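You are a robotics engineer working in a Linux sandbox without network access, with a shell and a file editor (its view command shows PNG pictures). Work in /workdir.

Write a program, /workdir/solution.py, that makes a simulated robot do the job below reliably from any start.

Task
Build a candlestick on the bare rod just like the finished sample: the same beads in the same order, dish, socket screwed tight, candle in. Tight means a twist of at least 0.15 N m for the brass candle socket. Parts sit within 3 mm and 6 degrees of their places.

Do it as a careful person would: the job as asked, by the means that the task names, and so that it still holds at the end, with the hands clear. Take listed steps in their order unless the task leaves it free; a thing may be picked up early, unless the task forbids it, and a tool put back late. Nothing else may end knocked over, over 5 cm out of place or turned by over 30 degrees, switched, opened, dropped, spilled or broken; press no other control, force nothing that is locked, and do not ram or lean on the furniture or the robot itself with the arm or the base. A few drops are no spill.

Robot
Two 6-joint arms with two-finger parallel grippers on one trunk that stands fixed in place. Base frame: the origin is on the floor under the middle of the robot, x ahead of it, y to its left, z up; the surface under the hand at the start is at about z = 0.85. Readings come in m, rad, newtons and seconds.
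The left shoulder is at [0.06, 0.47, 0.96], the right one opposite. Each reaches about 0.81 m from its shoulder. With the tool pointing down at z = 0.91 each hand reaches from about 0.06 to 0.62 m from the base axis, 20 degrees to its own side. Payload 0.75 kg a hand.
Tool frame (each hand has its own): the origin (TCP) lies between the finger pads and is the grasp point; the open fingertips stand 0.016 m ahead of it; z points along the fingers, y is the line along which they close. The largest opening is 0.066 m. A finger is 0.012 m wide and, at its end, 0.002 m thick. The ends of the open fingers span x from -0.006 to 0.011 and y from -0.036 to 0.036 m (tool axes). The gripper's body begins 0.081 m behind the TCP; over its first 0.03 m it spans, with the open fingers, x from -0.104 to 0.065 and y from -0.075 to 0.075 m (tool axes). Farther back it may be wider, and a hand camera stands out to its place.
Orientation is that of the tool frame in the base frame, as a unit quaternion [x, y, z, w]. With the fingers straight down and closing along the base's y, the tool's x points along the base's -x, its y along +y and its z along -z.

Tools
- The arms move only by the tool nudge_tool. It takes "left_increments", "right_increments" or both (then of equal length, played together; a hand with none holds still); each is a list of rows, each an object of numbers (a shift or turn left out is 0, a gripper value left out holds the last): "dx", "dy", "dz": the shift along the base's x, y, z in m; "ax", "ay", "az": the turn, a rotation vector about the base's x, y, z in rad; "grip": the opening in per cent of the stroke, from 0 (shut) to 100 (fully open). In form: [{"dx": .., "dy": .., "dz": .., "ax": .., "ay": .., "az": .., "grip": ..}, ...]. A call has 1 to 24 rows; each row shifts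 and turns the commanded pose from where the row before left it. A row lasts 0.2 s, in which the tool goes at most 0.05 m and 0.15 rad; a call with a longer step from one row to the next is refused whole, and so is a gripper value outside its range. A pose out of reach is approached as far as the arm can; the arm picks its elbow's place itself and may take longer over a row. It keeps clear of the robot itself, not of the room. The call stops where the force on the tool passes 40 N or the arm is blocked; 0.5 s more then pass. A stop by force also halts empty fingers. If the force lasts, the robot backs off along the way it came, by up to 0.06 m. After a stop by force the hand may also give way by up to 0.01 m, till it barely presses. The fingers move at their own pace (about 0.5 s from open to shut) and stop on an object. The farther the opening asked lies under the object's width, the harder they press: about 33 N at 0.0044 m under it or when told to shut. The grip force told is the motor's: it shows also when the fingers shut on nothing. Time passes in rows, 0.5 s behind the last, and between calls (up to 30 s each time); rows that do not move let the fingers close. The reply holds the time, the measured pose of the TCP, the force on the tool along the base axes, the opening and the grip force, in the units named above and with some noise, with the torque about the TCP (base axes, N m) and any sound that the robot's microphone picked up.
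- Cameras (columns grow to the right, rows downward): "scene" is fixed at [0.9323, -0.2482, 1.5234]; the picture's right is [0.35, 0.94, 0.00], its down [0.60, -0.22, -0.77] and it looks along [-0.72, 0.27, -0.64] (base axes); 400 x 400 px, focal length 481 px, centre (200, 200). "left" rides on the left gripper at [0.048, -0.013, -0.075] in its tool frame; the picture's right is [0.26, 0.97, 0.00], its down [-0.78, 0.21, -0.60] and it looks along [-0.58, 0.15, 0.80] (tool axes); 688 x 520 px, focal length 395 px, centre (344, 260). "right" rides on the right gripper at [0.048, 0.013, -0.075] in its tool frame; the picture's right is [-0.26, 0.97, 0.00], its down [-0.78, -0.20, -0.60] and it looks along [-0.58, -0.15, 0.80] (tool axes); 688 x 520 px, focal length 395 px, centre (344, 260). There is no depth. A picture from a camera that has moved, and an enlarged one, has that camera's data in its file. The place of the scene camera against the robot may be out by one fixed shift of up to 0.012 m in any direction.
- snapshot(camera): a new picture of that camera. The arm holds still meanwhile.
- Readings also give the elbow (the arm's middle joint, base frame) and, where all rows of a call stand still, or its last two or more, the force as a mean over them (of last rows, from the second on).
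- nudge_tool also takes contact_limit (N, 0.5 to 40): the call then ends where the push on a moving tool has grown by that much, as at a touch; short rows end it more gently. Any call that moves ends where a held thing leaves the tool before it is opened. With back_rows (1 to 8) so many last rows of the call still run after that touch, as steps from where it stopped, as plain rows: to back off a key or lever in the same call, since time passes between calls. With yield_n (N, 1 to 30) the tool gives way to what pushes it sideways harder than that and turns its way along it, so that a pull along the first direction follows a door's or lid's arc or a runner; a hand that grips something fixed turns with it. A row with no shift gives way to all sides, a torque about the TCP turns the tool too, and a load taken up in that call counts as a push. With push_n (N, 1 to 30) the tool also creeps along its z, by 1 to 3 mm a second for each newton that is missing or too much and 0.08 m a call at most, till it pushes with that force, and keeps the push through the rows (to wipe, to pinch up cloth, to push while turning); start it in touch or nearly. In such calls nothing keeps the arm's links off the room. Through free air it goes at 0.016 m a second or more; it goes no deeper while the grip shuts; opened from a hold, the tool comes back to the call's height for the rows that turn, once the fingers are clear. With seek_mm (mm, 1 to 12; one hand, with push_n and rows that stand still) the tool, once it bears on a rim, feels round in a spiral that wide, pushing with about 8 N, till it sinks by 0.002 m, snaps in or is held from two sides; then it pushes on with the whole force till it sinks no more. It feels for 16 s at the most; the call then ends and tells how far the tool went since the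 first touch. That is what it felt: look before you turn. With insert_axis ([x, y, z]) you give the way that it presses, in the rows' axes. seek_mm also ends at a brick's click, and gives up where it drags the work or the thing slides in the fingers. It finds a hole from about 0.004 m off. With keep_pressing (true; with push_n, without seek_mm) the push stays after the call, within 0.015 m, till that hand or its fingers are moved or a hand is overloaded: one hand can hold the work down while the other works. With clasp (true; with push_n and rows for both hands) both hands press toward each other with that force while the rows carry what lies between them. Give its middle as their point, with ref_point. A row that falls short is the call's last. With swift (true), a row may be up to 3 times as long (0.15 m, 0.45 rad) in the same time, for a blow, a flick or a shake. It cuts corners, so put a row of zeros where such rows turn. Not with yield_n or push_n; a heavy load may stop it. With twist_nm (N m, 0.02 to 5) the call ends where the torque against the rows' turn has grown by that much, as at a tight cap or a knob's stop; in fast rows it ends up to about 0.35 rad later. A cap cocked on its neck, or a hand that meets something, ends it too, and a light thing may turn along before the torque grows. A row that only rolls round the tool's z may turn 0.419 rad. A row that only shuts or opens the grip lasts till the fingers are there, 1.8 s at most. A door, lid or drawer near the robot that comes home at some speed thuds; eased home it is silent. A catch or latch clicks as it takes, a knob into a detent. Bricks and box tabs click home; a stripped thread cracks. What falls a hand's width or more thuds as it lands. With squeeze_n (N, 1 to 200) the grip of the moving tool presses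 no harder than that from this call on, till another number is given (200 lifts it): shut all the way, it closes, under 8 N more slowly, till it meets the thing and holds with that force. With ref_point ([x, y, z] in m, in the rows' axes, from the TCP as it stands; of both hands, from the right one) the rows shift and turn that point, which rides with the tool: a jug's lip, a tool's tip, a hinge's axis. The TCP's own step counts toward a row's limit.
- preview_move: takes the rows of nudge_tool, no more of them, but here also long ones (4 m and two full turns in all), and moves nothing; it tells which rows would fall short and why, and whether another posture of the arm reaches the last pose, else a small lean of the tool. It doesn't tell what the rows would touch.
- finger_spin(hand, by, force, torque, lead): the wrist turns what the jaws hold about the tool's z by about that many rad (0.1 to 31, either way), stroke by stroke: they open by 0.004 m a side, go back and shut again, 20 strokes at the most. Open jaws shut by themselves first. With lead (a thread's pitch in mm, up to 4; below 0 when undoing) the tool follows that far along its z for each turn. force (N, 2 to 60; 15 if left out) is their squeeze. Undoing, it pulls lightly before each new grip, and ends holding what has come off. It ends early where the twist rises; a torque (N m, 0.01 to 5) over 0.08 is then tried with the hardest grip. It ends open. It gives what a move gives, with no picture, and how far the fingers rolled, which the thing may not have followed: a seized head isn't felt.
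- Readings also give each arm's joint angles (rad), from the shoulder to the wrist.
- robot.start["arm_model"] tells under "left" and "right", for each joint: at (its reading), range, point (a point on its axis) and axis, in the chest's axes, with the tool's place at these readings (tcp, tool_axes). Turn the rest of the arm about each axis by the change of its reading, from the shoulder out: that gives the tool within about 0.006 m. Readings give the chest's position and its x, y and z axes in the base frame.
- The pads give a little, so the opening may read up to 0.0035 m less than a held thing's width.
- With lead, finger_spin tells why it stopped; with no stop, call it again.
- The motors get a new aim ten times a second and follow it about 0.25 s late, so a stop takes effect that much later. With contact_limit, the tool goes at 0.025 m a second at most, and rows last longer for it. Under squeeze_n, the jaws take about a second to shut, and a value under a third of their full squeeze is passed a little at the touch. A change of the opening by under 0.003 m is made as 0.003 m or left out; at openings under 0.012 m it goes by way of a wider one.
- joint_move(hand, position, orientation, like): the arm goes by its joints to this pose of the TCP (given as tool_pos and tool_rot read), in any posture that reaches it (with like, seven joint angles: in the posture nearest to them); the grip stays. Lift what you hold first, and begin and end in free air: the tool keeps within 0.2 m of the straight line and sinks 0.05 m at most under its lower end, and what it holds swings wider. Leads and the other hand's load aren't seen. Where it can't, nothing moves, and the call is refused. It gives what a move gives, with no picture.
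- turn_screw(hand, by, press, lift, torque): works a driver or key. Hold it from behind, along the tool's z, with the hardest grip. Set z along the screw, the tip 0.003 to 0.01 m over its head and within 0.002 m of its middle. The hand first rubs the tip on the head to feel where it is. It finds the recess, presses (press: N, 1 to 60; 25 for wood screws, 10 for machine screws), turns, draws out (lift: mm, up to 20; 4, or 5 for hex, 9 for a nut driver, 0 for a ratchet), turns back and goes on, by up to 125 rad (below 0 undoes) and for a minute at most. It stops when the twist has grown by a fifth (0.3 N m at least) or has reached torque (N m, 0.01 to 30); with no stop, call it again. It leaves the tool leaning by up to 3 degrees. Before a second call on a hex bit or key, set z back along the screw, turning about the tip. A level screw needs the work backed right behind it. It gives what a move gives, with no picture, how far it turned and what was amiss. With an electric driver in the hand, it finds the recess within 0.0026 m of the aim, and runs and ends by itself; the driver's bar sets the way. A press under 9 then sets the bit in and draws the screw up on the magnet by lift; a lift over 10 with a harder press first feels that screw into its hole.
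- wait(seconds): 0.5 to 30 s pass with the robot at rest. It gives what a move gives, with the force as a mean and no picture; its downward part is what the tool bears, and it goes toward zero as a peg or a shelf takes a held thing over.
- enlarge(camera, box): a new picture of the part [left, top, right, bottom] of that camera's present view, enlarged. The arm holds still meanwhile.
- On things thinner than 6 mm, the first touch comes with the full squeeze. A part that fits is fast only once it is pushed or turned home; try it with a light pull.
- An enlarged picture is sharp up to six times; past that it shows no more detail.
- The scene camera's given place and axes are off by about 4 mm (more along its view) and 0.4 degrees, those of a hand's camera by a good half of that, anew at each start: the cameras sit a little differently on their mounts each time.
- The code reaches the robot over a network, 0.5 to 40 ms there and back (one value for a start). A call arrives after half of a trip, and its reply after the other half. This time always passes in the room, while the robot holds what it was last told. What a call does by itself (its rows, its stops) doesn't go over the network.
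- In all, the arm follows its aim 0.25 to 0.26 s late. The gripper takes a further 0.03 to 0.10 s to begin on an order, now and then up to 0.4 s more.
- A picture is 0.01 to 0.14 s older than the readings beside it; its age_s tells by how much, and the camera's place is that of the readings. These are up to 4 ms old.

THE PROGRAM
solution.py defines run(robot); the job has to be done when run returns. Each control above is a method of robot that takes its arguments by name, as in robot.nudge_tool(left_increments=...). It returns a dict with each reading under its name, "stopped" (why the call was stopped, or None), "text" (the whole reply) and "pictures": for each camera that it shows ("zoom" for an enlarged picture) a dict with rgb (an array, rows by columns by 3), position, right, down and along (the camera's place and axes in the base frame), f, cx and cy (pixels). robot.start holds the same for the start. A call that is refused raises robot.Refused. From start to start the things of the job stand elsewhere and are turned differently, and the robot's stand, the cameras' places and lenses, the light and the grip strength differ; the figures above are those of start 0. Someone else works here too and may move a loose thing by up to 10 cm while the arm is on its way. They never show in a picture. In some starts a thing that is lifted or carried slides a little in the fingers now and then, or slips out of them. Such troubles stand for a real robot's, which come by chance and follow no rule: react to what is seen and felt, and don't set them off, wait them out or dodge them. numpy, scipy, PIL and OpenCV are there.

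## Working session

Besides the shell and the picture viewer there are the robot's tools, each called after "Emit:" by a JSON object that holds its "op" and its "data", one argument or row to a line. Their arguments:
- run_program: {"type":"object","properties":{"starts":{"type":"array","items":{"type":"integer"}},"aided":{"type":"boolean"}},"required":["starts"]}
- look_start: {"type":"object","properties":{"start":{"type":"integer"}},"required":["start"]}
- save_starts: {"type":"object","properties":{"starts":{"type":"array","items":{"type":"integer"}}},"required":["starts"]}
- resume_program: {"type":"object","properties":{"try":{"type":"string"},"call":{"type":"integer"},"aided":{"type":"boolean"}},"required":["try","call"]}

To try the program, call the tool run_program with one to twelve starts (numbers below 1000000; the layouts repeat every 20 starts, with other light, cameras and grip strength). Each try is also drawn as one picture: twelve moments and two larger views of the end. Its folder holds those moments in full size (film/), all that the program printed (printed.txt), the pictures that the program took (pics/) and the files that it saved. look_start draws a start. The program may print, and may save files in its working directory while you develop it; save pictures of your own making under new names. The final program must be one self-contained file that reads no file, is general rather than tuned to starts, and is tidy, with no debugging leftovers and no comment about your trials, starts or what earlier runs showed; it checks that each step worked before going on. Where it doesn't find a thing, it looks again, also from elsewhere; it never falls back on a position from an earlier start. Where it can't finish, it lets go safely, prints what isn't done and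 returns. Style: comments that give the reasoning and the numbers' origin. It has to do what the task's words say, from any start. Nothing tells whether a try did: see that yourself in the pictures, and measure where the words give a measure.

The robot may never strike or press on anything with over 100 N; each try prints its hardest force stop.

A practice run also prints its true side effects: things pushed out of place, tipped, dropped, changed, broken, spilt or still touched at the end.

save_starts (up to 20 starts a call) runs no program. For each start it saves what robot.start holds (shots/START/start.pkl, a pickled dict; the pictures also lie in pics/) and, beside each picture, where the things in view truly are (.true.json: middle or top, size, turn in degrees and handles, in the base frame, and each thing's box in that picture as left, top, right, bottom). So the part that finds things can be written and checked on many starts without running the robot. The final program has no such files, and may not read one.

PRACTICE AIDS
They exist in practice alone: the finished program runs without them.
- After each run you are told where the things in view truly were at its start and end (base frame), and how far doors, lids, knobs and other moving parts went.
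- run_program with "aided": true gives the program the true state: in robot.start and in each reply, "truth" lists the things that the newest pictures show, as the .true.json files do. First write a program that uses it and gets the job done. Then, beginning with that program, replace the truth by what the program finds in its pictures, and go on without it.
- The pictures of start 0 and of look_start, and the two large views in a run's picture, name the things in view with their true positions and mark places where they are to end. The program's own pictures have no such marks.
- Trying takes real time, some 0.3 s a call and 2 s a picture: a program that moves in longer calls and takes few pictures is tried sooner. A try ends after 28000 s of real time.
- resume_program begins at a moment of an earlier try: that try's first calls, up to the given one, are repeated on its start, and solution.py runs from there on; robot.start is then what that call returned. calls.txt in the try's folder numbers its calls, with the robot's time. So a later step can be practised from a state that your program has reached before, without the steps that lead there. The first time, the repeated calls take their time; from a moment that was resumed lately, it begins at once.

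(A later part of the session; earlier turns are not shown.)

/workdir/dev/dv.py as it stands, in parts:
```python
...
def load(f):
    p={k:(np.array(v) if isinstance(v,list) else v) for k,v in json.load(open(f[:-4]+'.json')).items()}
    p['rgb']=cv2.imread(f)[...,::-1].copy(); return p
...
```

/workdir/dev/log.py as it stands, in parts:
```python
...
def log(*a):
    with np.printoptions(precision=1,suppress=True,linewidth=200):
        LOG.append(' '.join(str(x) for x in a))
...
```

```bash
cd /workdir && python3 - <<'E'
import pickle,numpy as np
np.set_printoptions(precision=3,suppress=True,linewidth=200)
L=pickle.load(open('/workdir/runs/038_start57/log.pkl','rb'))['log']
for n in (516,519,522,523):
    r=L[n-1]; print(n,r['clock'],r['text'][:420].replace('\n',' | ')); print(r['right_joint angles'],r['right_elbow'])
    a=np.array([[x.get(k,0) for k in ('dx','dy','dz','ax','ay','az')] for x in r['args']['right_increments']]); print(a.sum(0)); 
    if n==519: print(a)
print([k for k in L[518] if k not in L[515]])
print(pickle.load(open('/workdir/runs/038_start57/log.pkl','rb'))['start']['arm_model']['right']['range'])
E
```

```text
516 624.8 clock: 624.8 | left_tool_pos: [0.2099, 0.3589, 1.1385] | left_tool_rot: [0.214, 0.977, -0.007, 0.006] | left_ft_force: [-1.1, -0.5, 0.1] | left_wrist_torque: [0.0, -0.01, -0.01] | left_gripper_width: 0.066 | left_grasp_force: 0.1 | left_joint angles: [0.628, -0.539, 0.0, 1.805, 0.01, 1.861, 0.199] | left_elbow: [-0.0231, 0.531, 1.248] | right_tool_pos: [0.339, 0.0586, 1.0394] | right_tool_rot: [-0.496, 0.67, 0.261, 0.487] | right_ft_force
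[1.066, 0.269, 0.0, 1.698, 1.47, 0.058, -1.639] [0.126, -0.3499, 1.233]
[-0.021 -0.05   0.018  0.011 -0.032 -0.002]
519 627.3 clock: 627.3 | left_tool_pos: [0.2099, 0.3589, 1.1385] | left_tool_rot: [0.214, 0.977, -0.007, 0.006] | left_ft_force: [0.6, -0.9, -0.3] | left_wrist_torque: [0.02, -0.01, 0.0] | left_gripper_width: 0.066 | left_grasp_force: 0.1 | left_joint angles: [0.628, -0.539, 0.0, 1.805, 0.01, 1.861, 0.199] | left_elbow: [-0.0231, 0.531, 1.248] | right_tool_pos: [0.3351, 0.0598, 1.0494] | right_tool_rot: [-0.493, 0.668, 0.27, 0.487] | right_ft_force
[1.07, 0.255, 0.0, 1.691, 1.344, 0.07, -1.501] [0.1239, -0.3529, 1.2351]
[-0.072 -0.    -0.161 -0.386  0.167 -0.601]
[[-0.001  0.003  0.013  0.015 -0.005  0.01 ]
 [-0.    -0.     0.003 -0.001  0.001  0.001]
 [-0.003  0.001  0.001 -0.     0.     0.005]
 [-0.015 -0.001 -0.004 -0.077  0.046 -0.055]
 [-0.014  0.003 -0.024 -0.103  0.061 -0.048]
 [-0.016 -0.    -0.002 -0.069  0.048 -0.047]
 [-0.016 -0.    -0.002 -0.064  0.055 -0.048]
 [-0.009 -0.    -0.001 -0.035  0.028 -0.026]
 [-0.005 -0.    -0.    -0.02   0.017 -0.015]
 [-0.001 -0.     0.    -0.01   0.001 -0.005]
 [ 0.001  0.001 -0.002  0.    -0.015 -0.081]
 [ 0.001  0.001 -0.002 -0.001 -0.016 -0.08 ]
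 [ 0.001  0.001 -0.002 -0.002 -0.018 -0.08 ]
 [ 0.     0.001 -0.001 -0.002 -0.01  -0.043]
 [ 0.     0.    -0.001 -0.001 -0.006 -0.025]
 [-0.001 -0.001 -0.006 -0.01  -0.    -0.005]
 [ 0.001 -0.002 -0.022 -0.001 -0.002 -0.011]
 [ 0.001 -0.002 -0.022 -0.001 -0.002 -0.01 ]
 [ 0.001 -0.002 -0.022 -0.001 -0.003 -0.01 ]
 [ 0.001 -0.002 -0.022 -0.001 -0.004 -0.009]
 [ 0.001 -0.002 -0.022 -0.001 -0.004 -0.009]
 [ 0.001 -0.001 -0.012 -0.001 -0.002 -0.005]
 [ 0.    -0.    -0.007 -0.    -0.001 -0.003]
 [ 0.    -0.    -0.003 -0.    -0.001 -0.001]]
522 629.3 clock: 629.3 | left_tool_pos: [0.2099, 0.3589, 1.1385] | left_tool_rot: [0.214, 0.977, -0.007, 0.006] | left_ft_force: [-0.6, -0.1, 0.0] | left_wrist_torque: [-0.01, -0.02, -0.02] | left_gripper_width: 0.066 | left_grasp_force: 0.1 | left_joint angles: [0.628, -0.539, 0.0, 1.805, 0.01, 1.861, 0.199] | left_elbow: [-0.0231, 0.531, 1.248] | right_tool_pos: [0.334, 0.0609, 1.0521] | right_tool_rot: [-0.493, 0.667, 0.271, 0.489] | right_ft_fo
[1.072, 0.253, 0.0, 1.686, 1.314, 0.068, -1.471] [0.1239, -0.3529, 1.2351]
[-0.337  0.109  0.124  1.088  0.554  1.457]
523 631.0 clock: 631.0 | left_tool_pos: [0.2099, 0.3589, 1.1385] | left_tool_rot: [0.214, 0.977, -0.007, 0.006] | left_ft_force: [-0.2, 0.6, 0.0] | left_wrist_torque: [0.01, 0.02, -0.03] | left_gripper_width: 0.066 | left_grasp_force: 0.0 | left_joint angles: [0.628, -0.539, 0.0, 1.805, 0.01, 1.861, 0.199] | left_elbow: [-0.0231, 0.531, 1.248] | right_tool_pos: [0.3117, 0.063, 1.0599] | right_tool_rot: [-0.438, 0.673, 0.385, 0.455] | right_ft_force
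[1.059, 0.23, 0.0, 1.752, 2.049, 0.237, -2.0] [0.1221, -0.3599, 1.238]
[-0.023 -0.001  0.003  0.158  0.202  0.063]
['right hand out of reach, approached as far as the arm can']
[[-3.05433, 3.05433], [-1.81514, 1.22173], [0.0, 0.0], [0.03491, 3.10669], [-3.05433, 3.05433], [-1.8326, 2.19911], [-3.05433, 3.05433]]
```

```bash
cd /workdir && python3 - <<'E'
import pickle,numpy as np,glob,collections
L=pickle.load(open('/workdir/runs/038_start57/log.pkl','rb'))['log']
for n in (519,522,523):
    r=L[n-1]; print(n,{k:v for k,v in r.items() if k not in L[515]}, [l for l in r['text'].split('\n') if not l.startswith(('left_','right_','clock','chest','truth'))][:5])
C=collections.Counter()
base=set(L[515])
for d in sorted(glob.glob('/workdir/runs/0[23]*')):
    try: L=pickle.load(open(d+'/log.pkl','rb'))['log']
    except Exception: continue
    for r in L:
        for k in r:
            if k not in base and k!='pics' and 'mean force' not in k: C[(d[-14:],k[:70])]+=1
for k,v in C.items(): print(k,v)
E
```

```text
519 {'right hand out of reach, approached as far as the arm can': "row 4 (row 4: the arm can't take that pose from this posture; short by 0.014 m and 0.087 rad)"} ["right hand out of reach, approached as far as the arm can: row 4 (row 4: the arm can't take that pose from this posture; short by 0.014 m and 0.087 rad)", "right joints allow a turn about the tool's z of: [4.538, -1.92]"]
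522 {'right hand out of reach, approached as far as the arm can': "row 1 (row 1: the arm can't take that pose from this posture; short by 0.011 m and 0.07 rad)"} ["right hand out of reach, approached as far as the arm can: row 1 (row 1: the arm can't take that pose from this posture; short by 0.011 m and 0.07 rad)", "right joints allow a turn about the tool's z of: [4.887, -1.745]"]
523 {} ["right joints allow a turn about the tool's z of: [5.061, -1.047]"]
('uns/020_start5', "left joints allow a turn about the tool's z of") 107
('uns/020_start5', 'taken') 75
('uns/020_start5', '4.41 times; it has an f, cx and cy of its own') 1
('uns/020_start5', '4.61 times; it has an f, cx and cy of its own') 1
('uns/020_start5', '6.00 times; it has an f, cx and cy of its own') 10
('uns/020_start5', '6.01 times; it has an f, cx and cy of its own') 2
('uns/020_start5', '4.43 times; it has an f, cx and cy of its own') 1
('uns/020_start5', '4.62 times; it has an f, cx and cy of its own') 1
('uns/020_start5', '3.00 times; it has an f, cx and cy of its own') 1
('uns/020_start5', '3.30 times; it has an f, cx and cy of its own') 1
('uns/020_start5', '3.19 times; it has an f, cx and cy of its own') 1
('uns/020_start5', '3.22 times; it has an f, cx and cy of its own') 1
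('uns/020_start5', '3.20 times; it has an f, cx and cy of its own') 1
('uns/020_start5', '3.28 times; it has an f, cx and cy of its own') 1
('uns/020_start5', '3.31 times; it has an f, cx and cy of its own') 1
('uns/020_start5', '3.12 times; it has an f, cx and cy of its own') 1
('uns/020_start5', '3.32 times; it has an f, cx and cy of its own') 1
('uns/020_start5', '4.75 times; it has an f, cx and cy of its own') 1
('uns/020_start5', '2.72 times; it has an f, cx and cy of its own') 1
('ns/021_start17', "left joints allow a turn about the tool's z of") 564
('ns/021_start17', 'taken') 87
('ns/021_start17', '4.31 times; it has an f, cx and cy of its own') 1
('ns/021_start17', '4.64 times; it has an f, cx and cy of its own') 1
('ns/021_start17', '6.00 times; it has an f, cx and cy of its own') 12
('ns/021_start17', '6.01 times; it has an f, cx and cy of its own') 2
('ns/021_start17', '4.29 times; it has an f, cx and cy of its own') 1
('ns/021_start17', '4.61 times; it has an f, cx and cy of its own') 1
('ns/021_start17', '3.41 times; it has an f, cx and cy of its own') 1
('ns/021_start17', '3.63 times; it has an f, cx and cy of its own') 1
('ns/021_start17', '3.53 times; it has an f, cx and cy of its own') 1
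('ns/021_start17', '3.52 times; it has an f, cx and cy of its own') 2
('ns/021_start17', '3.42 times; it has an f, cx and cy of its own') 1
('ns/021_start17', '3.57 times; it has an f, cx and cy of its own') 1
('ns/021_start17', '3.04 times; it has an f, cx and cy of its own') 1
('ns/021_start17', '3.58 times; it has an f, cx and cy of its own') 1
('ns/021_start19', "left joints allow a turn about the tool's z of") 114
('ns/021_start19', 'taken') 81
('ns/021_start19', '4.75 times; it has an f, cx and cy of its own') 1
('ns/021_start19', '5.09 times; it has an f, cx and cy of its own') 1
('ns/021_start19', '6.01 times; it has an f, cx and cy of its own') 6
('ns/021_start19', '6.00 times; it has an f, cx and cy of its own') 10
('ns/021_start19', '4.68 times; it has an f, cx and cy of its own') 1
('ns/021_start19', '5.03 times; it has an f, cx and cy of its own') 1
('ns/021_start19', '3.86 times; it has an f, cx and cy of its own') 2
('ns/021_start19', '4.04 times; it has an f, cx and cy of its own') 3
('ns/021_start19', '3.82 times; it has an f, cx and cy of its own') 1
('ns/021_start19', '3.91 times; it has an f, cx and cy of its own') 1
('ns/021_start19', '4.01 times; it has an f, cx and cy of its own') 2
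('uns/021_start6', "left joints allow a turn about the tool's z of") 469
('uns/021_start6', 'taken') 81
('uns/021_start6', '4.87 times; it has an f, cx and cy of its own') 1
('uns/021_start6', '4.71 times; it has an f, cx and cy of its own') 1
('uns/021_start6', '6.00 times; it has an f, cx and cy of its own') 10
('uns/021_start6', '6.01 times; it has an f, cx and cy of its own') 2
('uns/021_start6', '4.88 times; it has an f, cx and cy of its own') 1
('uns/021_start6', '4.75 times; it has an f, cx and cy of its own') 2
('uns/021_start6', '3.39 times; it has an f, cx and cy of its own') 1
('uns/021_start6', '3.59 times; it has an f, cx and cy of its own') 1
('uns/021_start6', '3.47 times; it has an f, cx and cy of its own') 1
('uns/021_start6', '3.53 times; it has an f, cx and cy of its own') 2
('uns/021_start6', '3.45 times; it has an f, cx and cy of its own') 1
('uns/021_start6', '3.50 times; it has an f, cx and cy of its own') 1
('uns/021_start6', '3.35 times; it has an f, cx and cy of its own') 1
('uns/021_start6', '3.52 times; it has an f, cx and cy of its own') 1
('uns/021_start8', "left joints allow a turn about the tool's z of") 126
('uns/021_start8', 'taken') 91
('uns/021_start8', '5.97 times; it has an f, cx and cy of its own') 2
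('uns/021_start8', '6.00 times; it has an f, cx and cy of its own') 11
('uns/021_start8', '6.01 times; it has an f, cx and cy of its own') 3
('uns/021_start8', '5.93 times; it has an f, cx and cy of its own') 1
('uns/021_start8', '5.92 times; it has an f, cx and cy of its own') 1
('uns/021_start8', '4.61 times; it has an f, cx and cy of its own') 1
('uns/021_start8', '4.77 times; it has an f, cx and cy of its own') 2
('uns/021_start8', '4.81 times; it has an f, cx and cy of its own') 1
('uns/021_start8', 'stopped in row 5 (left hand)') 1
('uns/021_start8', '4.71 times; it has an f, cx and cy of its own') 1
('uns/021_start8', '4.86 times; it has an f, cx and cy of its own') 2
('uns/021_start8', '4.83 times; it has an f, cx and cy of its own') 1
('uns/021_start8', '4.62 times; it has an f, cx and cy of its own') 1
('uns/022_start1', "left joints allow a turn about the tool's z of") 436
('uns/022_start1', 'taken') 83
('uns/022_start1', '4.60 times; it has an f, cx and cy of its own') 1
('uns/022_start1', '4.97 times; it has an f, cx and cy of its own') 1
('uns/022_start1', '6.01 times; it has an f, cx and cy of its own') 4
('uns/022_start1', '6.00 times; it has an f, cx and cy of its own') 8
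('uns/022_start1', '4.52 times; it has an f, cx and cy of its own') 2
('uns/022_start1', '4.89 times; it has an f, cx and cy of its own') 1
('uns/022_start1', '4.59 times; it has an f, cx and cy of its own') 11
('uns/022_start1', '3.23 times; it has an f, cx and cy of its own') 1
('uns/022_start1', '3.40 times; it has an f, cx and cy of its own') 2
('uns/022_start1', '4.51 times; it has an f, cx and cy of its own') 6
('uns/022_start1', '3.36 times; it has an f, cx and cy of its own') 1
('uns/022_start1', '3.35 times; it has an f, cx and cy of its own') 1
('uns/022_start1', '3.32 times; it has an f, cx and cy of its own') 1
('uns/022_start1', '3.26 times; it has an f, cx and cy of its own') 1
('uns/022_start1', '3.43 times; it has an f, cx and cy of its own') 1
('uns/022_start1', '4.50 times; it has an f, cx and cy of its own') 2
('uns/022_start1', '3.21 times; it has an f, cx and cy of its own') 1
('uns/022_start1', '3.34 times; it has an f, cx and cy of its own') 1
('uns/022_start1', '4.85 times; it has an f, cx and cy of its own') 1
('ns/022_start11', "left joints allow a turn about the tool's z of") 410
('ns/022_start11', 'taken') 81
('ns/022_start11', '5.57 times; it has an f, cx and cy of its own') 2
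('ns/022_start11', '5.37 times; it has an f, cx and cy of its own') 1
('ns/022_start11', '6.00 times; it has an f, cx and cy of its own') 11
('ns/022_start11', '6.01 times; it has an f, cx and cy of its own') 1
('ns/022_start11', '5.43 times; it has an f, cx and cy of its own') 1
('ns/022_start11', '4.01 times; it has an f, cx and cy of its own') 1
('ns/022_start11', '4.20 times; it has an f, cx and cy of its own') 1
('ns/022_start11', '4.12 times; it has an f, cx and cy of its own') 2
('ns/022_start11', '4.10 times; it has an f, cx and cy of its own') 2
('ns/022_start11', '4.23 times; it has an f, cx and cy of its own') 1
('ns/022_start11', '4.05 times; it has an f, cx and cy of its own') 1
('ns/022_start11', '4.22 times; it has an f, cx and cy of its own') 1
('ns/022_start11', '3.48 times; it has an f, cx and cy of its own') 1
('ns/022_start14', "left joints allow a turn about the tool's z of") 199
('ns/022_start14', 'taken') 91
('ns/022_start14', '6.00 times; it has an f, cx and cy of its own') 38
('ns/022_start14', '6.01 times; it has an f, cx and cy of its own') 1
('ns/022_start14', '4.96 times; it has an f, cx and cy of its own') 1
('ns/022_start14', '5.18 times; it has an f, cx and cy of its own') 1
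('ns/022_start14', '4.91 times; it has an f, cx and cy of its own') 1
('ns/022_start14', '5.08 times; it has an f, cx and cy of its own') 1
('ns/022_start14', '5.05 times; it has an f, cx and cy of its own') 1
('ns/022_start14', '5.12 times; it has an f, cx and cy of its own') 1
('ns/022_start14', '5.22 times; it has an f, cx and cy of its own') 1
('ns/022_start14', '4.90 times; it has an f, cx and cy of its own') 1
('ns/022_start14', '5.21 times; it has an f, cx and cy of its own') 1
('ns/022_start14', 'heard') 1
('ns/022_start19', "left joints allow a turn about the tool's z of") 125
('ns/022_start19', 'taken') 84
('ns/022_start19', '4.75 times; it has an f, cx and cy of its own') 1
('ns/022_start19', '5.09 times; it has an f, cx and cy of its own') 1
('ns/022_start19', '6.01 times; it has an f, cx and cy of its own') 6
('ns/022_start19', '6.00 times; it has an f, cx and cy of its own') 10
('ns/022_start19', '4.67 times; it has an f, cx and cy of its own') 1
('ns/022_start19', '5.02 times; it has an f, cx and cy of its own') 1
('ns/022_start19', '3.85 times; it has an f, cx and cy of its own') 1
('ns/022_start19', '4.11 times; it has an f, cx and cy of its own') 1
('ns/022_start19', '3.83 times; it has an f, cx and cy of its own') 1
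('ns/022_start19', '4.04 times; it has an f, cx and cy of its own') 1
('ns/022_start19', '3.93 times; it has an f, cx and cy of its own') 1
('ns/022_start19', '4.05 times; it has an f, cx and cy of its own') 1
('ns/022_start19', '4.02 times; it has an f, cx and cy of its own') 1
('ns/022_start19', '3.89 times; it has an f, cx and cy of its own') 1
('ns/022_start19', '4.03 times; it has an f, cx and cy of its own') 1
('ns/022_start19', '5.00 times; it has an f, cx and cy of its own') 1
('ns/022_start19', '3.29 times; it has an f, cx and cy of its own') 1
('uns/022_start2', "left joints allow a turn about the tool's z of") 384
('uns/022_start2', 'taken') 88
('uns/022_start2', '5.01 times; it has an f, cx and cy of its own') 1
('uns/022_start2', '4.81 times; it has an f, cx and cy of its own') 1
('uns/022_start2', '6.00 times; it has an f, cx and cy of its own') 13
('uns/022_start2', '6.01 times; it has an f, cx and cy of its own') 2
('uns/022_start2', '4.96 times; it has an f, cx and cy of its own') 1
('uns/022_start2', '4.78 times; it has an f, cx and cy of its own') 1
('uns/022_start2', '3.12 times; it has an f, cx and cy of its own') 1
('uns/022_start2', '3.30 times; it has an f, cx and cy of its own') 2
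('uns/022_start2', '3.23 times; it has an f, cx and cy of its own') 1
('uns/022_start2', '3.20 times; it has an f, cx and cy of its own') 1
('uns/022_start2', '3.21 times; it has an f, cx and cy of its own') 1
('uns/022_start2', '3.02 times; it has an f, cx and cy of its own') 1
('uns/022_start2', '4.95 times; it has an f, cx and cy of its own') 1
('uns/022_start2', '4.93 times; it has an f, cx and cy of its own') 1
('uns/022_start2', '3.11 times; it has an f, cx and cy of its own') 1
('uns/022_start2', '3.27 times; it has an f, cx and cy of its own') 1
('uns/022_start2', '4.85 times; it has an f, cx and cy of its own') 1
('uns/022_start2', '2.74 times; it has an f, cx and cy of its own') 1
('uns/022_start3', "left joints allow a turn about the tool's z of") 38
('uns/022_start3', 'taken') 105
('uns/022_start3', '5.04 times; it has an f, cx and cy of its own') 1
('uns/022_start3', '4.95 times; it has an f, cx and cy of its own') 1
('uns/022_start3', '6.00 times; it has an f, cx and cy of its own') 14
('uns/022_start3', '6.01 times; it has an f, cx and cy of its own') 1
('uns/022_start3', '4.96 times; it has an f, cx and cy of its own') 1
('uns/022_start3', '4.87 times; it has an f, cx and cy of its own') 1
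('uns/022_start3', '3.81 times; it has an f, cx and cy of its own') 1
('uns/022_start3', '4.04 times; it has an f, cx and cy of its own') 1
('uns/022_start3', '3.93 times; it has an f, cx and cy of its own') 1
('uns/022_start3', '3.96 times; it has an f, cx and cy of its own') 1
('uns/022_start3', '3.90 times; it has an f, cx and cy of its own') 1
('uns/022_start3', '4.00 times; it has an f, cx and cy of its own') 1
('uns/022_start3', '4.01 times; it has an f, cx and cy of its own') 1
('uns/022_start3', '3.87 times; it has an f, cx and cy of its own') 1
('uns/022_start3', '4.03 times; it has an f, cx and cy of its own') 1
('uns/022_start3', 'stopped in row 1 (right hand)') 1
('uns/022_start3', '4.84 times; it has an f, cx and cy of its own') 1
('uns/022_start3', '4.85 times; it has an f, cx and cy of its own') 1
('uns/022_start3', '3.28 times; it has an f, cx and cy of its own') 1
('uns/022_start6', "left joints allow a turn about the tool's z of") 525
('uns/022_start6', 'taken') 93
('uns/022_start6', '4.87 times; it has an f, cx and cy of its own') 1
('uns/022_start6', '4.71 times; it has an f, cx and cy of its own') 1
('uns/022_start6', '6.00 times; it has an f, cx and cy of its own') 12
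('uns/022_start6', '6.01 times; it has an f, cx and cy of its own') 2
('uns/022_start6', '4.88 times; it has an f, cx and cy of its own') 1
('uns/022_start6', '4.72 times; it has an f, cx and cy of its own') 1
('uns/022_start6', '3.40 times; it has an f, cx and cy of its own') 1
('uns/022_start6', '3.53 times; it has an f, cx and cy of its own') 2
('uns/022_start6', '3.49 times; it has an f, cx and cy of its own') 1
('uns/022_start6', '3.47 times; it has an f, cx and cy of its own') 1
('uns/022_start6', '3.44 times; it has an f, cx and cy of its own') 1
('uns/022_start6', '3.50 times; it has an f, cx and cy of its own') 2
('uns/022_start6', '3.32 times; it has an f, cx and cy of its own') 1
('uns/022_start6', '4.75 times; it has an f, cx and cy of its own') 1
('uns/022_start6', '4.64 times; it has an f, cx and cy of its own') 1
('uns/022_start6', '4.83 times; it has an f, cx and cy of its own') 1
('uns/022_start6', '2.87 times; it has an f, cx and cy of its own') 1
('uns/022_start7', "left joints allow a turn about the tool's z of") 106
('uns/022_start7', 'taken') 93
< truncated lines 214-1092 >
...nd cy of its own') 2
('ns/037_start45', '3.29 times; it has an f, cx and cy of its own') 2
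('ns/037_start45', '3.40 times; it has an f, cx and cy of its own') 1
('ns/037_start45', '3.41 times; it has an f, cx and cy of its own') 1
('ns/037_start45', '3.25 times; it has an f, cx and cy of its own') 1
('ns/037_start45', '4.65 times; it has an f, cx and cy of its own') 1
('ns/037_start45', '3.42 times; it has an f, cx and cy of its own') 1
('ns/037_start45', '2.79 times; it has an f, cx and cy of its own') 1
('ns/037_start46', "left joints allow a turn about the tool's z of") 493
('ns/037_start46', 'taken') 106
('ns/037_start46', '4.65 times; it has an f, cx and cy of its own') 1
('ns/037_start46', '4.71 times; it has an f, cx and cy of its own') 1
('ns/037_start46', '6.01 times; it has an f, cx and cy of its own') 3
('ns/037_start46', '6.00 times; it has an f, cx and cy of its own') 9
('ns/037_start46', '4.58 times; it has an f, cx and cy of its own') 1
('ns/037_start46', '4.64 times; it has an f, cx and cy of its own') 1
('ns/037_start46', '3.49 times; it has an f, cx and cy of its own') 1
('ns/037_start46', '3.64 times; it has an f, cx and cy of its own') 1
('ns/037_start46', '3.55 times; it has an f, cx and cy of its own') 2
('ns/037_start46', '3.53 times; it has an f, cx and cy of its own') 1
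('ns/037_start46', '3.59 times; it has an f, cx and cy of its own') 1
('ns/037_start46', '3.67 times; it has an f, cx and cy of its own') 1
('ns/037_start46', '3.46 times; it has an f, cx and cy of its own') 1
('ns/037_start46', '3.62 times; it has an f, cx and cy of its own') 1
('ns/037_start46', '4.22 times; it has an f, cx and cy of its own') 1
('ns/037_start46', '2.96 times; it has an f, cx and cy of its own') 1
('ns/037_start47', "left joints allow a turn about the tool's z of") 113
('ns/037_start47', 'taken') 105
('ns/037_start47', '5.35 times; it has an f, cx and cy of its own') 2
('ns/037_start47', '5.39 times; it has an f, cx and cy of its own') 1
('ns/037_start47', '6.00 times; it has an f, cx and cy of its own') 14
('ns/037_start47', '6.01 times; it has an f, cx and cy of its own') 1
('ns/037_start47', '5.33 times; it has an f, cx and cy of its own') 1
('ns/037_start47', '3.77 times; it has an f, cx and cy of its own') 1
('ns/037_start47', '3.92 times; it has an f, cx and cy of its own') 1
('ns/037_start47', '3.72 times; it has an f, cx and cy of its own') 1
('ns/037_start47', '3.91 times; it has an f, cx and cy of its own') 1
('ns/037_start47', '3.84 times; it has an f, cx and cy of its own') 1
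('ns/037_start47', '3.94 times; it has an f, cx and cy of its own') 2
('ns/037_start47', '3.98 times; it has an f, cx and cy of its own') 1
('ns/037_start47', '3.76 times; it has an f, cx and cy of its own') 1
('ns/037_start47', '3.22 times; it has an f, cx and cy of its own') 1
('ns/037_start48', "left joints allow a turn about the tool's z of") 93
('ns/037_start48', 'taken') 108
('ns/037_start48', '4.73 times; it has an f, cx and cy of its own') 1
('ns/037_start48', '4.83 times; it has an f, cx and cy of its own') 1
('ns/037_start48', '6.01 times; it has an f, cx and cy of its own') 1
('ns/037_start48', '6.00 times; it has an f, cx and cy of its own') 11
('ns/037_start48', '4.71 times; it has an f, cx and cy of its own') 1
('ns/037_start48', '4.82 times; it has an f, cx and cy of its own') 1
('ns/037_start48', '3.45 times; it has an f, cx and cy of its own') 1
('ns/037_start48', '3.63 times; it has an f, cx and cy of its own') 3
('ns/037_start48', '3.61 times; it has an f, cx and cy of its own') 1
('ns/037_start48', '3.57 times; it has an f, cx and cy of its own') 1
('ns/037_start48', '3.64 times; it has an f, cx and cy of its own') 1
('ns/037_start48', '3.44 times; it has an f, cx and cy of its own') 1
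('ns/037_start48', '3.65 times; it has an f, cx and cy of its own') 1
('ns/037_start48', '3.04 times; it has an f, cx and cy of its own') 1
('ns/037_start49', "left joints allow a turn about the tool's z of") 467
('ns/037_start49', 'taken') 102
('ns/037_start49', '6.01 times; it has an f, cx and cy of its own') 2
('ns/037_start49', '6.00 times; it has an f, cx and cy of its own') 20
('ns/037_start49', '5.66 times; it has an f, cx and cy of its own') 2
('ns/037_start49', '5.69 times; it has an f, cx and cy of its own') 1
('ns/037_start49', '5.85 times; it has an f, cx and cy of its own') 1
('ns/037_start49', '5.97 times; it has an f, cx and cy of its own') 1
('ns/037_start49', '5.08 times; it has an f, cx and cy of its own') 1
('ns/037_start56', "left joints allow a turn about the tool's z of") 89
('ns/037_start56', 'taken') 102
('ns/037_start56', '5.25 times; it has an f, cx and cy of its own') 3
('ns/037_start56', '6.00 times; it has an f, cx and cy of its own') 11
('ns/037_start56', '6.01 times; it has an f, cx and cy of its own') 1
('ns/037_start56', '5.24 times; it has an f, cx and cy of its own') 1
('ns/037_start56', '3.44 times; it has an f, cx and cy of its own') 1
('ns/037_start56', 'heard') 2
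('ns/037_start56', '3.73 times; it has an f, cx and cy of its own') 2
('ns/037_start56', '3.60 times; it has an f, cx and cy of its own') 1
('ns/037_start56', '3.72 times; it has an f, cx and cy of its own') 2
('ns/037_start56', '3.69 times; it has an f, cx and cy of its own') 1
('ns/037_start56', '3.78 times; it has an f, cx and cy of its own') 1
('ns/037_start56', '3.59 times; it has an f, cx and cy of its own') 1
('ns/037_start56', '3.10 times; it has an f, cx and cy of its own') 1
('ns/038_start43', "left joints allow a turn about the tool's z of") 45
('ns/038_start43', 'taken') 109
('ns/038_start43', '4.58 times; it has an f, cx and cy of its own') 1
('ns/038_start43', '4.63 times; it has an f, cx and cy of its own') 1
('ns/038_start43', '6.00 times; it has an f, cx and cy of its own') 12
('ns/038_start43', '4.50 times; it has an f, cx and cy of its own') 1
('ns/038_start43', '4.56 times; it has an f, cx and cy of its own') 1
('ns/038_start43', '3.04 times; it has an f, cx and cy of its own') 1
('ns/038_start43', '3.25 times; it has an f, cx and cy of its own') 1
('ns/038_start43', '3.02 times; it has an f, cx and cy of its own') 1
('ns/038_start43', '3.21 times; it has an f, cx and cy of its own') 1
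('ns/038_start43', '3.14 times; it has an f, cx and cy of its own') 1
('ns/038_start43', '3.17 times; it has an f, cx and cy of its own') 1
('ns/038_start43', '3.18 times; it has an f, cx and cy of its own') 2
('ns/038_start43', '3.09 times; it has an f, cx and cy of its own') 1
('ns/038_start43', '2.63 times; it has an f, cx and cy of its own') 1
('ns/038_start50', "left joints allow a turn about the tool's z of") 375
('ns/038_start50', 'taken') 108
('ns/038_start50', '4.75 times; it has an f, cx and cy of its own') 1
('ns/038_start50', '5.03 times; it has an f, cx and cy of its own') 1
('ns/038_start50', '6.00 times; it has an f, cx and cy of its own') 11
('ns/038_start50', '6.01 times; it has an f, cx and cy of its own') 1
('ns/038_start50', '4.71 times; it has an f, cx and cy of its own') 2
('ns/038_start50', '4.98 times; it has an f, cx and cy of its own') 1
('ns/038_start50', '3.29 times; it has an f, cx and cy of its own') 1
('ns/038_start50', '3.50 times; it has an f, cx and cy of its own') 2
('ns/038_start50', '3.34 times; it has an f, cx and cy of its own') 2
('ns/038_start50', '3.43 times; it has an f, cx and cy of its own') 1
('ns/038_start50', '3.47 times; it has an f, cx and cy of its own') 1
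('ns/038_start50', '3.54 times; it has an f, cx and cy of its own') 1
('ns/038_start50', '3.45 times; it has an f, cx and cy of its own') 1
('ns/038_start50', '2.87 times; it has an f, cx and cy of its own') 1
('ns/038_start51', "left joints allow a turn about the tool's z of") 428
('ns/038_start51', 'taken') 121
('ns/038_start51', '6.00 times; it has an f, cx and cy of its own') 21
('ns/038_start51', '6.01 times; it has an f, cx and cy of its own') 2
('ns/038_start51', '4.71 times; it has an f, cx and cy of its own') 2
('ns/038_start51', '4.96 times; it has an f, cx and cy of its own') 1
('ns/038_start51', '4.86 times; it has an f, cx and cy of its own') 4
('ns/038_start51', '4.85 times; it has an f, cx and cy of its own') 1
('ns/038_start51', '4.94 times; it has an f, cx and cy of its own') 1
('ns/038_start51', 'heard') 1
('ns/038_start51', 'stopped in row 5 (left hand)') 1
('ns/038_start51', '4.50 times; it has an f, cx and cy of its own') 1
('ns/038_start51', '4.07 times; it has an f, cx and cy of its own') 1
('ns/038_start52', "left joints allow a turn about the tool's z of") 117
('ns/038_start52', 'taken') 109
('ns/038_start52', '4.81 times; it has an f, cx and cy of its own') 1
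('ns/038_start52', '5.06 times; it has an f, cx and cy of its own') 1
('ns/038_start52', '6.00 times; it has an f, cx and cy of its own') 10
('ns/038_start52', '6.01 times; it has an f, cx and cy of its own') 2
('ns/038_start52', '4.75 times; it has an f, cx and cy of its own') 1
('ns/038_start52', '5.02 times; it has an f, cx and cy of its own') 1
('ns/038_start52', '3.94 times; it has an f, cx and cy of its own') 1
('ns/038_start52', '4.19 times; it has an f, cx and cy of its own') 1
('ns/038_start52', 'heard') 1
('ns/038_start52', '4.09 times; it has an f, cx and cy of its own') 1
('ns/038_start52', '4.12 times; it has an f, cx and cy of its own') 3
('ns/038_start52', '4.07 times; it has an f, cx and cy of its own') 1
('ns/038_start52', '4.16 times; it has an f, cx and cy of its own') 1
('ns/038_start52', '3.96 times; it has an f, cx and cy of its own') 1
('ns/038_start52', '4.13 times; it has an f, cx and cy of its own') 1
('ns/038_start52', '3.39 times; it has an f, cx and cy of its own') 1
('ns/038_start53', "left joints allow a turn about the tool's z of") 99
('ns/038_start53', 'taken') 108
('ns/038_start53', '4.21 times; it has an f, cx and cy of its own') 1
('ns/038_start53', '4.66 times; it has an f, cx and cy of its own') 1
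('ns/038_start53', '6.00 times; it has an f, cx and cy of its own') 10
('ns/038_start53', '6.01 times; it has an f, cx and cy of its own') 3
('ns/038_start53', '4.17 times; it has an f, cx and cy of its own') 18
('ns/038_start53', '4.61 times; it has an f, cx and cy of its own') 1
('ns/038_start53', '3.10 times; it has an f, cx and cy of its own') 1
('ns/038_start53', '3.27 times; it has an f, cx and cy of its own') 1
('ns/038_start53', '3.12 times; it has an f, cx and cy of its own') 1
('ns/038_start53', '3.23 times; it has an f, cx and cy of its own') 1
('ns/038_start53', '3.19 times; it has an f, cx and cy of its own') 1
('ns/038_start53', '3.29 times; it has an f, cx and cy of its own') 1
('ns/038_start53', '4.14 times; it has an f, cx and cy of its own') 2
('ns/038_start53', '3.30 times; it has an f, cx and cy of its own') 1
('ns/038_start53', '4.15 times; it has an f, cx and cy of its own') 2
('ns/038_start53', '3.15 times; it has an f, cx and cy of its own') 1
('ns/038_start53', '3.25 times; it has an f, cx and cy of its own') 1
('ns/038_start53', '2.67 times; it has an f, cx and cy of its own') 1
('ns/038_start54', "left joints allow a turn about the tool's z of") 464
('ns/038_start54', 'taken') 114
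('ns/038_start54', '4.93 times; it has an f, cx and cy of its own') 1
('ns/038_start54', '5.40 times; it has an f, cx and cy of its own') 1
('ns/038_start54', '6.00 times; it has an f, cx and cy of its own') 15
('ns/038_start54', '4.84 times; it has an f, cx and cy of its own') 1
('ns/038_start54', '5.32 times; it has an f, cx and cy of its own') 1
('ns/038_start54', '3.66 times; it has an f, cx and cy of its own') 1
('ns/038_start54', '3.79 times; it has an f, cx and cy of its own') 1
('ns/038_start54', '3.63 times; it has an f, cx and cy of its own') 2
('ns/038_start54', '3.69 times; it has an f, cx and cy of its own') 1
('ns/038_start54', '3.77 times; it has an f, cx and cy of its own') 1
('ns/038_start54', 'stopped in row 5 (left hand)') 1
('ns/038_start54', '3.78 times; it has an f, cx and cy of its own') 1
('ns/038_start54', '3.86 times; it has an f, cx and cy of its own') 1
('ns/038_start54', '3.87 times; it has an f, cx and cy of its own') 1
('ns/038_start54', '3.12 times; it has an f, cx and cy of its own') 1
('ns/038_start55', "left joints allow a turn about the tool's z of") 94
('ns/038_start55', 'taken') 109
('ns/038_start55', '4.27 times; it has an f, cx and cy of its own') 1
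('ns/038_start55', '4.63 times; it has an f, cx and cy of its own') 1
('ns/038_start55', '6.01 times; it has an f, cx and cy of its own') 2
('ns/038_start55', '6.00 times; it has an f, cx and cy of its own') 10
('ns/038_start55', '4.26 times; it has an f, cx and cy of its own') 1
('ns/038_start55', '4.60 times; it has an f, cx and cy of its own') 1
('ns/038_start55', '3.21 times; it has an f, cx and cy of its own') 1
('ns/038_start55', '3.49 times; it has an f, cx and cy of its own') 2
('ns/038_start55', '3.38 times; it has an f, cx and cy of its own') 1
('ns/038_start55', '3.53 times; it has an f, cx and cy of its own') 1
('ns/038_start55', '3.47 times; it has an f, cx and cy of its own') 1
('ns/038_start55', '3.57 times; it has an f, cx and cy of its own') 1
('ns/038_start55', '3.40 times; it has an f, cx and cy of its own') 1
('ns/038_start55', '3.50 times; it has an f, cx and cy of its own') 1
('ns/038_start55', '2.88 times; it has an f, cx and cy of its own') 1
('ns/038_start57', "left joints allow a turn about the tool's z of") 462
('ns/038_start57', 'taken') 135
('ns/038_start57', '4.54 times; it has an f, cx and cy of its own') 1
('ns/038_start57', '4.78 times; it has an f, cx and cy of its own') 1
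('ns/038_start57', '6.00 times; it has an f, cx and cy of its own') 17
('ns/038_start57', '6.01 times; it has an f, cx and cy of its own') 1
('ns/038_start57', '5.34 times; it has an f, cx and cy of its own') 1
('ns/038_start57', '4.50 times; it has an f, cx and cy of its own') 1
('ns/038_start57', '4.72 times; it has an f, cx and cy of its own') 1
('ns/038_start57', '3.16 times; it has an f, cx and cy of its own') 1
('ns/038_start57', '3.35 times; it has an f, cx and cy of its own') 1
('ns/038_start57', '3.31 times; it has an f, cx and cy of its own') 2
('ns/038_start57', '3.28 times; it has an f, cx and cy of its own') 1
('ns/038_start57', '3.25 times; it has an f, cx and cy of its own') 1
('ns/038_start57', '3.19 times; it has an f, cx and cy of its own') 1
('ns/038_start57', '3.36 times; it has an f, cx and cy of its own') 1
('ns/038_start57', '2.81 times; it has an f, cx and cy of its own') 1
('ns/038_start57', 'stopped in row 5 (right hand)') 1
('ns/038_start57', '4.14 times; it has an f, cx and cy of its own') 1
('ns/038_start57', '4.23 times; it has an f, cx and cy of its own') 1
('ns/038_start57', '4.89 times; it has an f, cx and cy of its own') 1
('ns/038_start57', 'right hand out of reach, approached as far as the arm can') 3
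('ns/038_start57', 'stops so far') 342
('ns/038_start57', 'stopped in row 10 (right hand)') 1
('ns/038_start57', '2.76 times; it has an f, cx and cy of its own') 1
```

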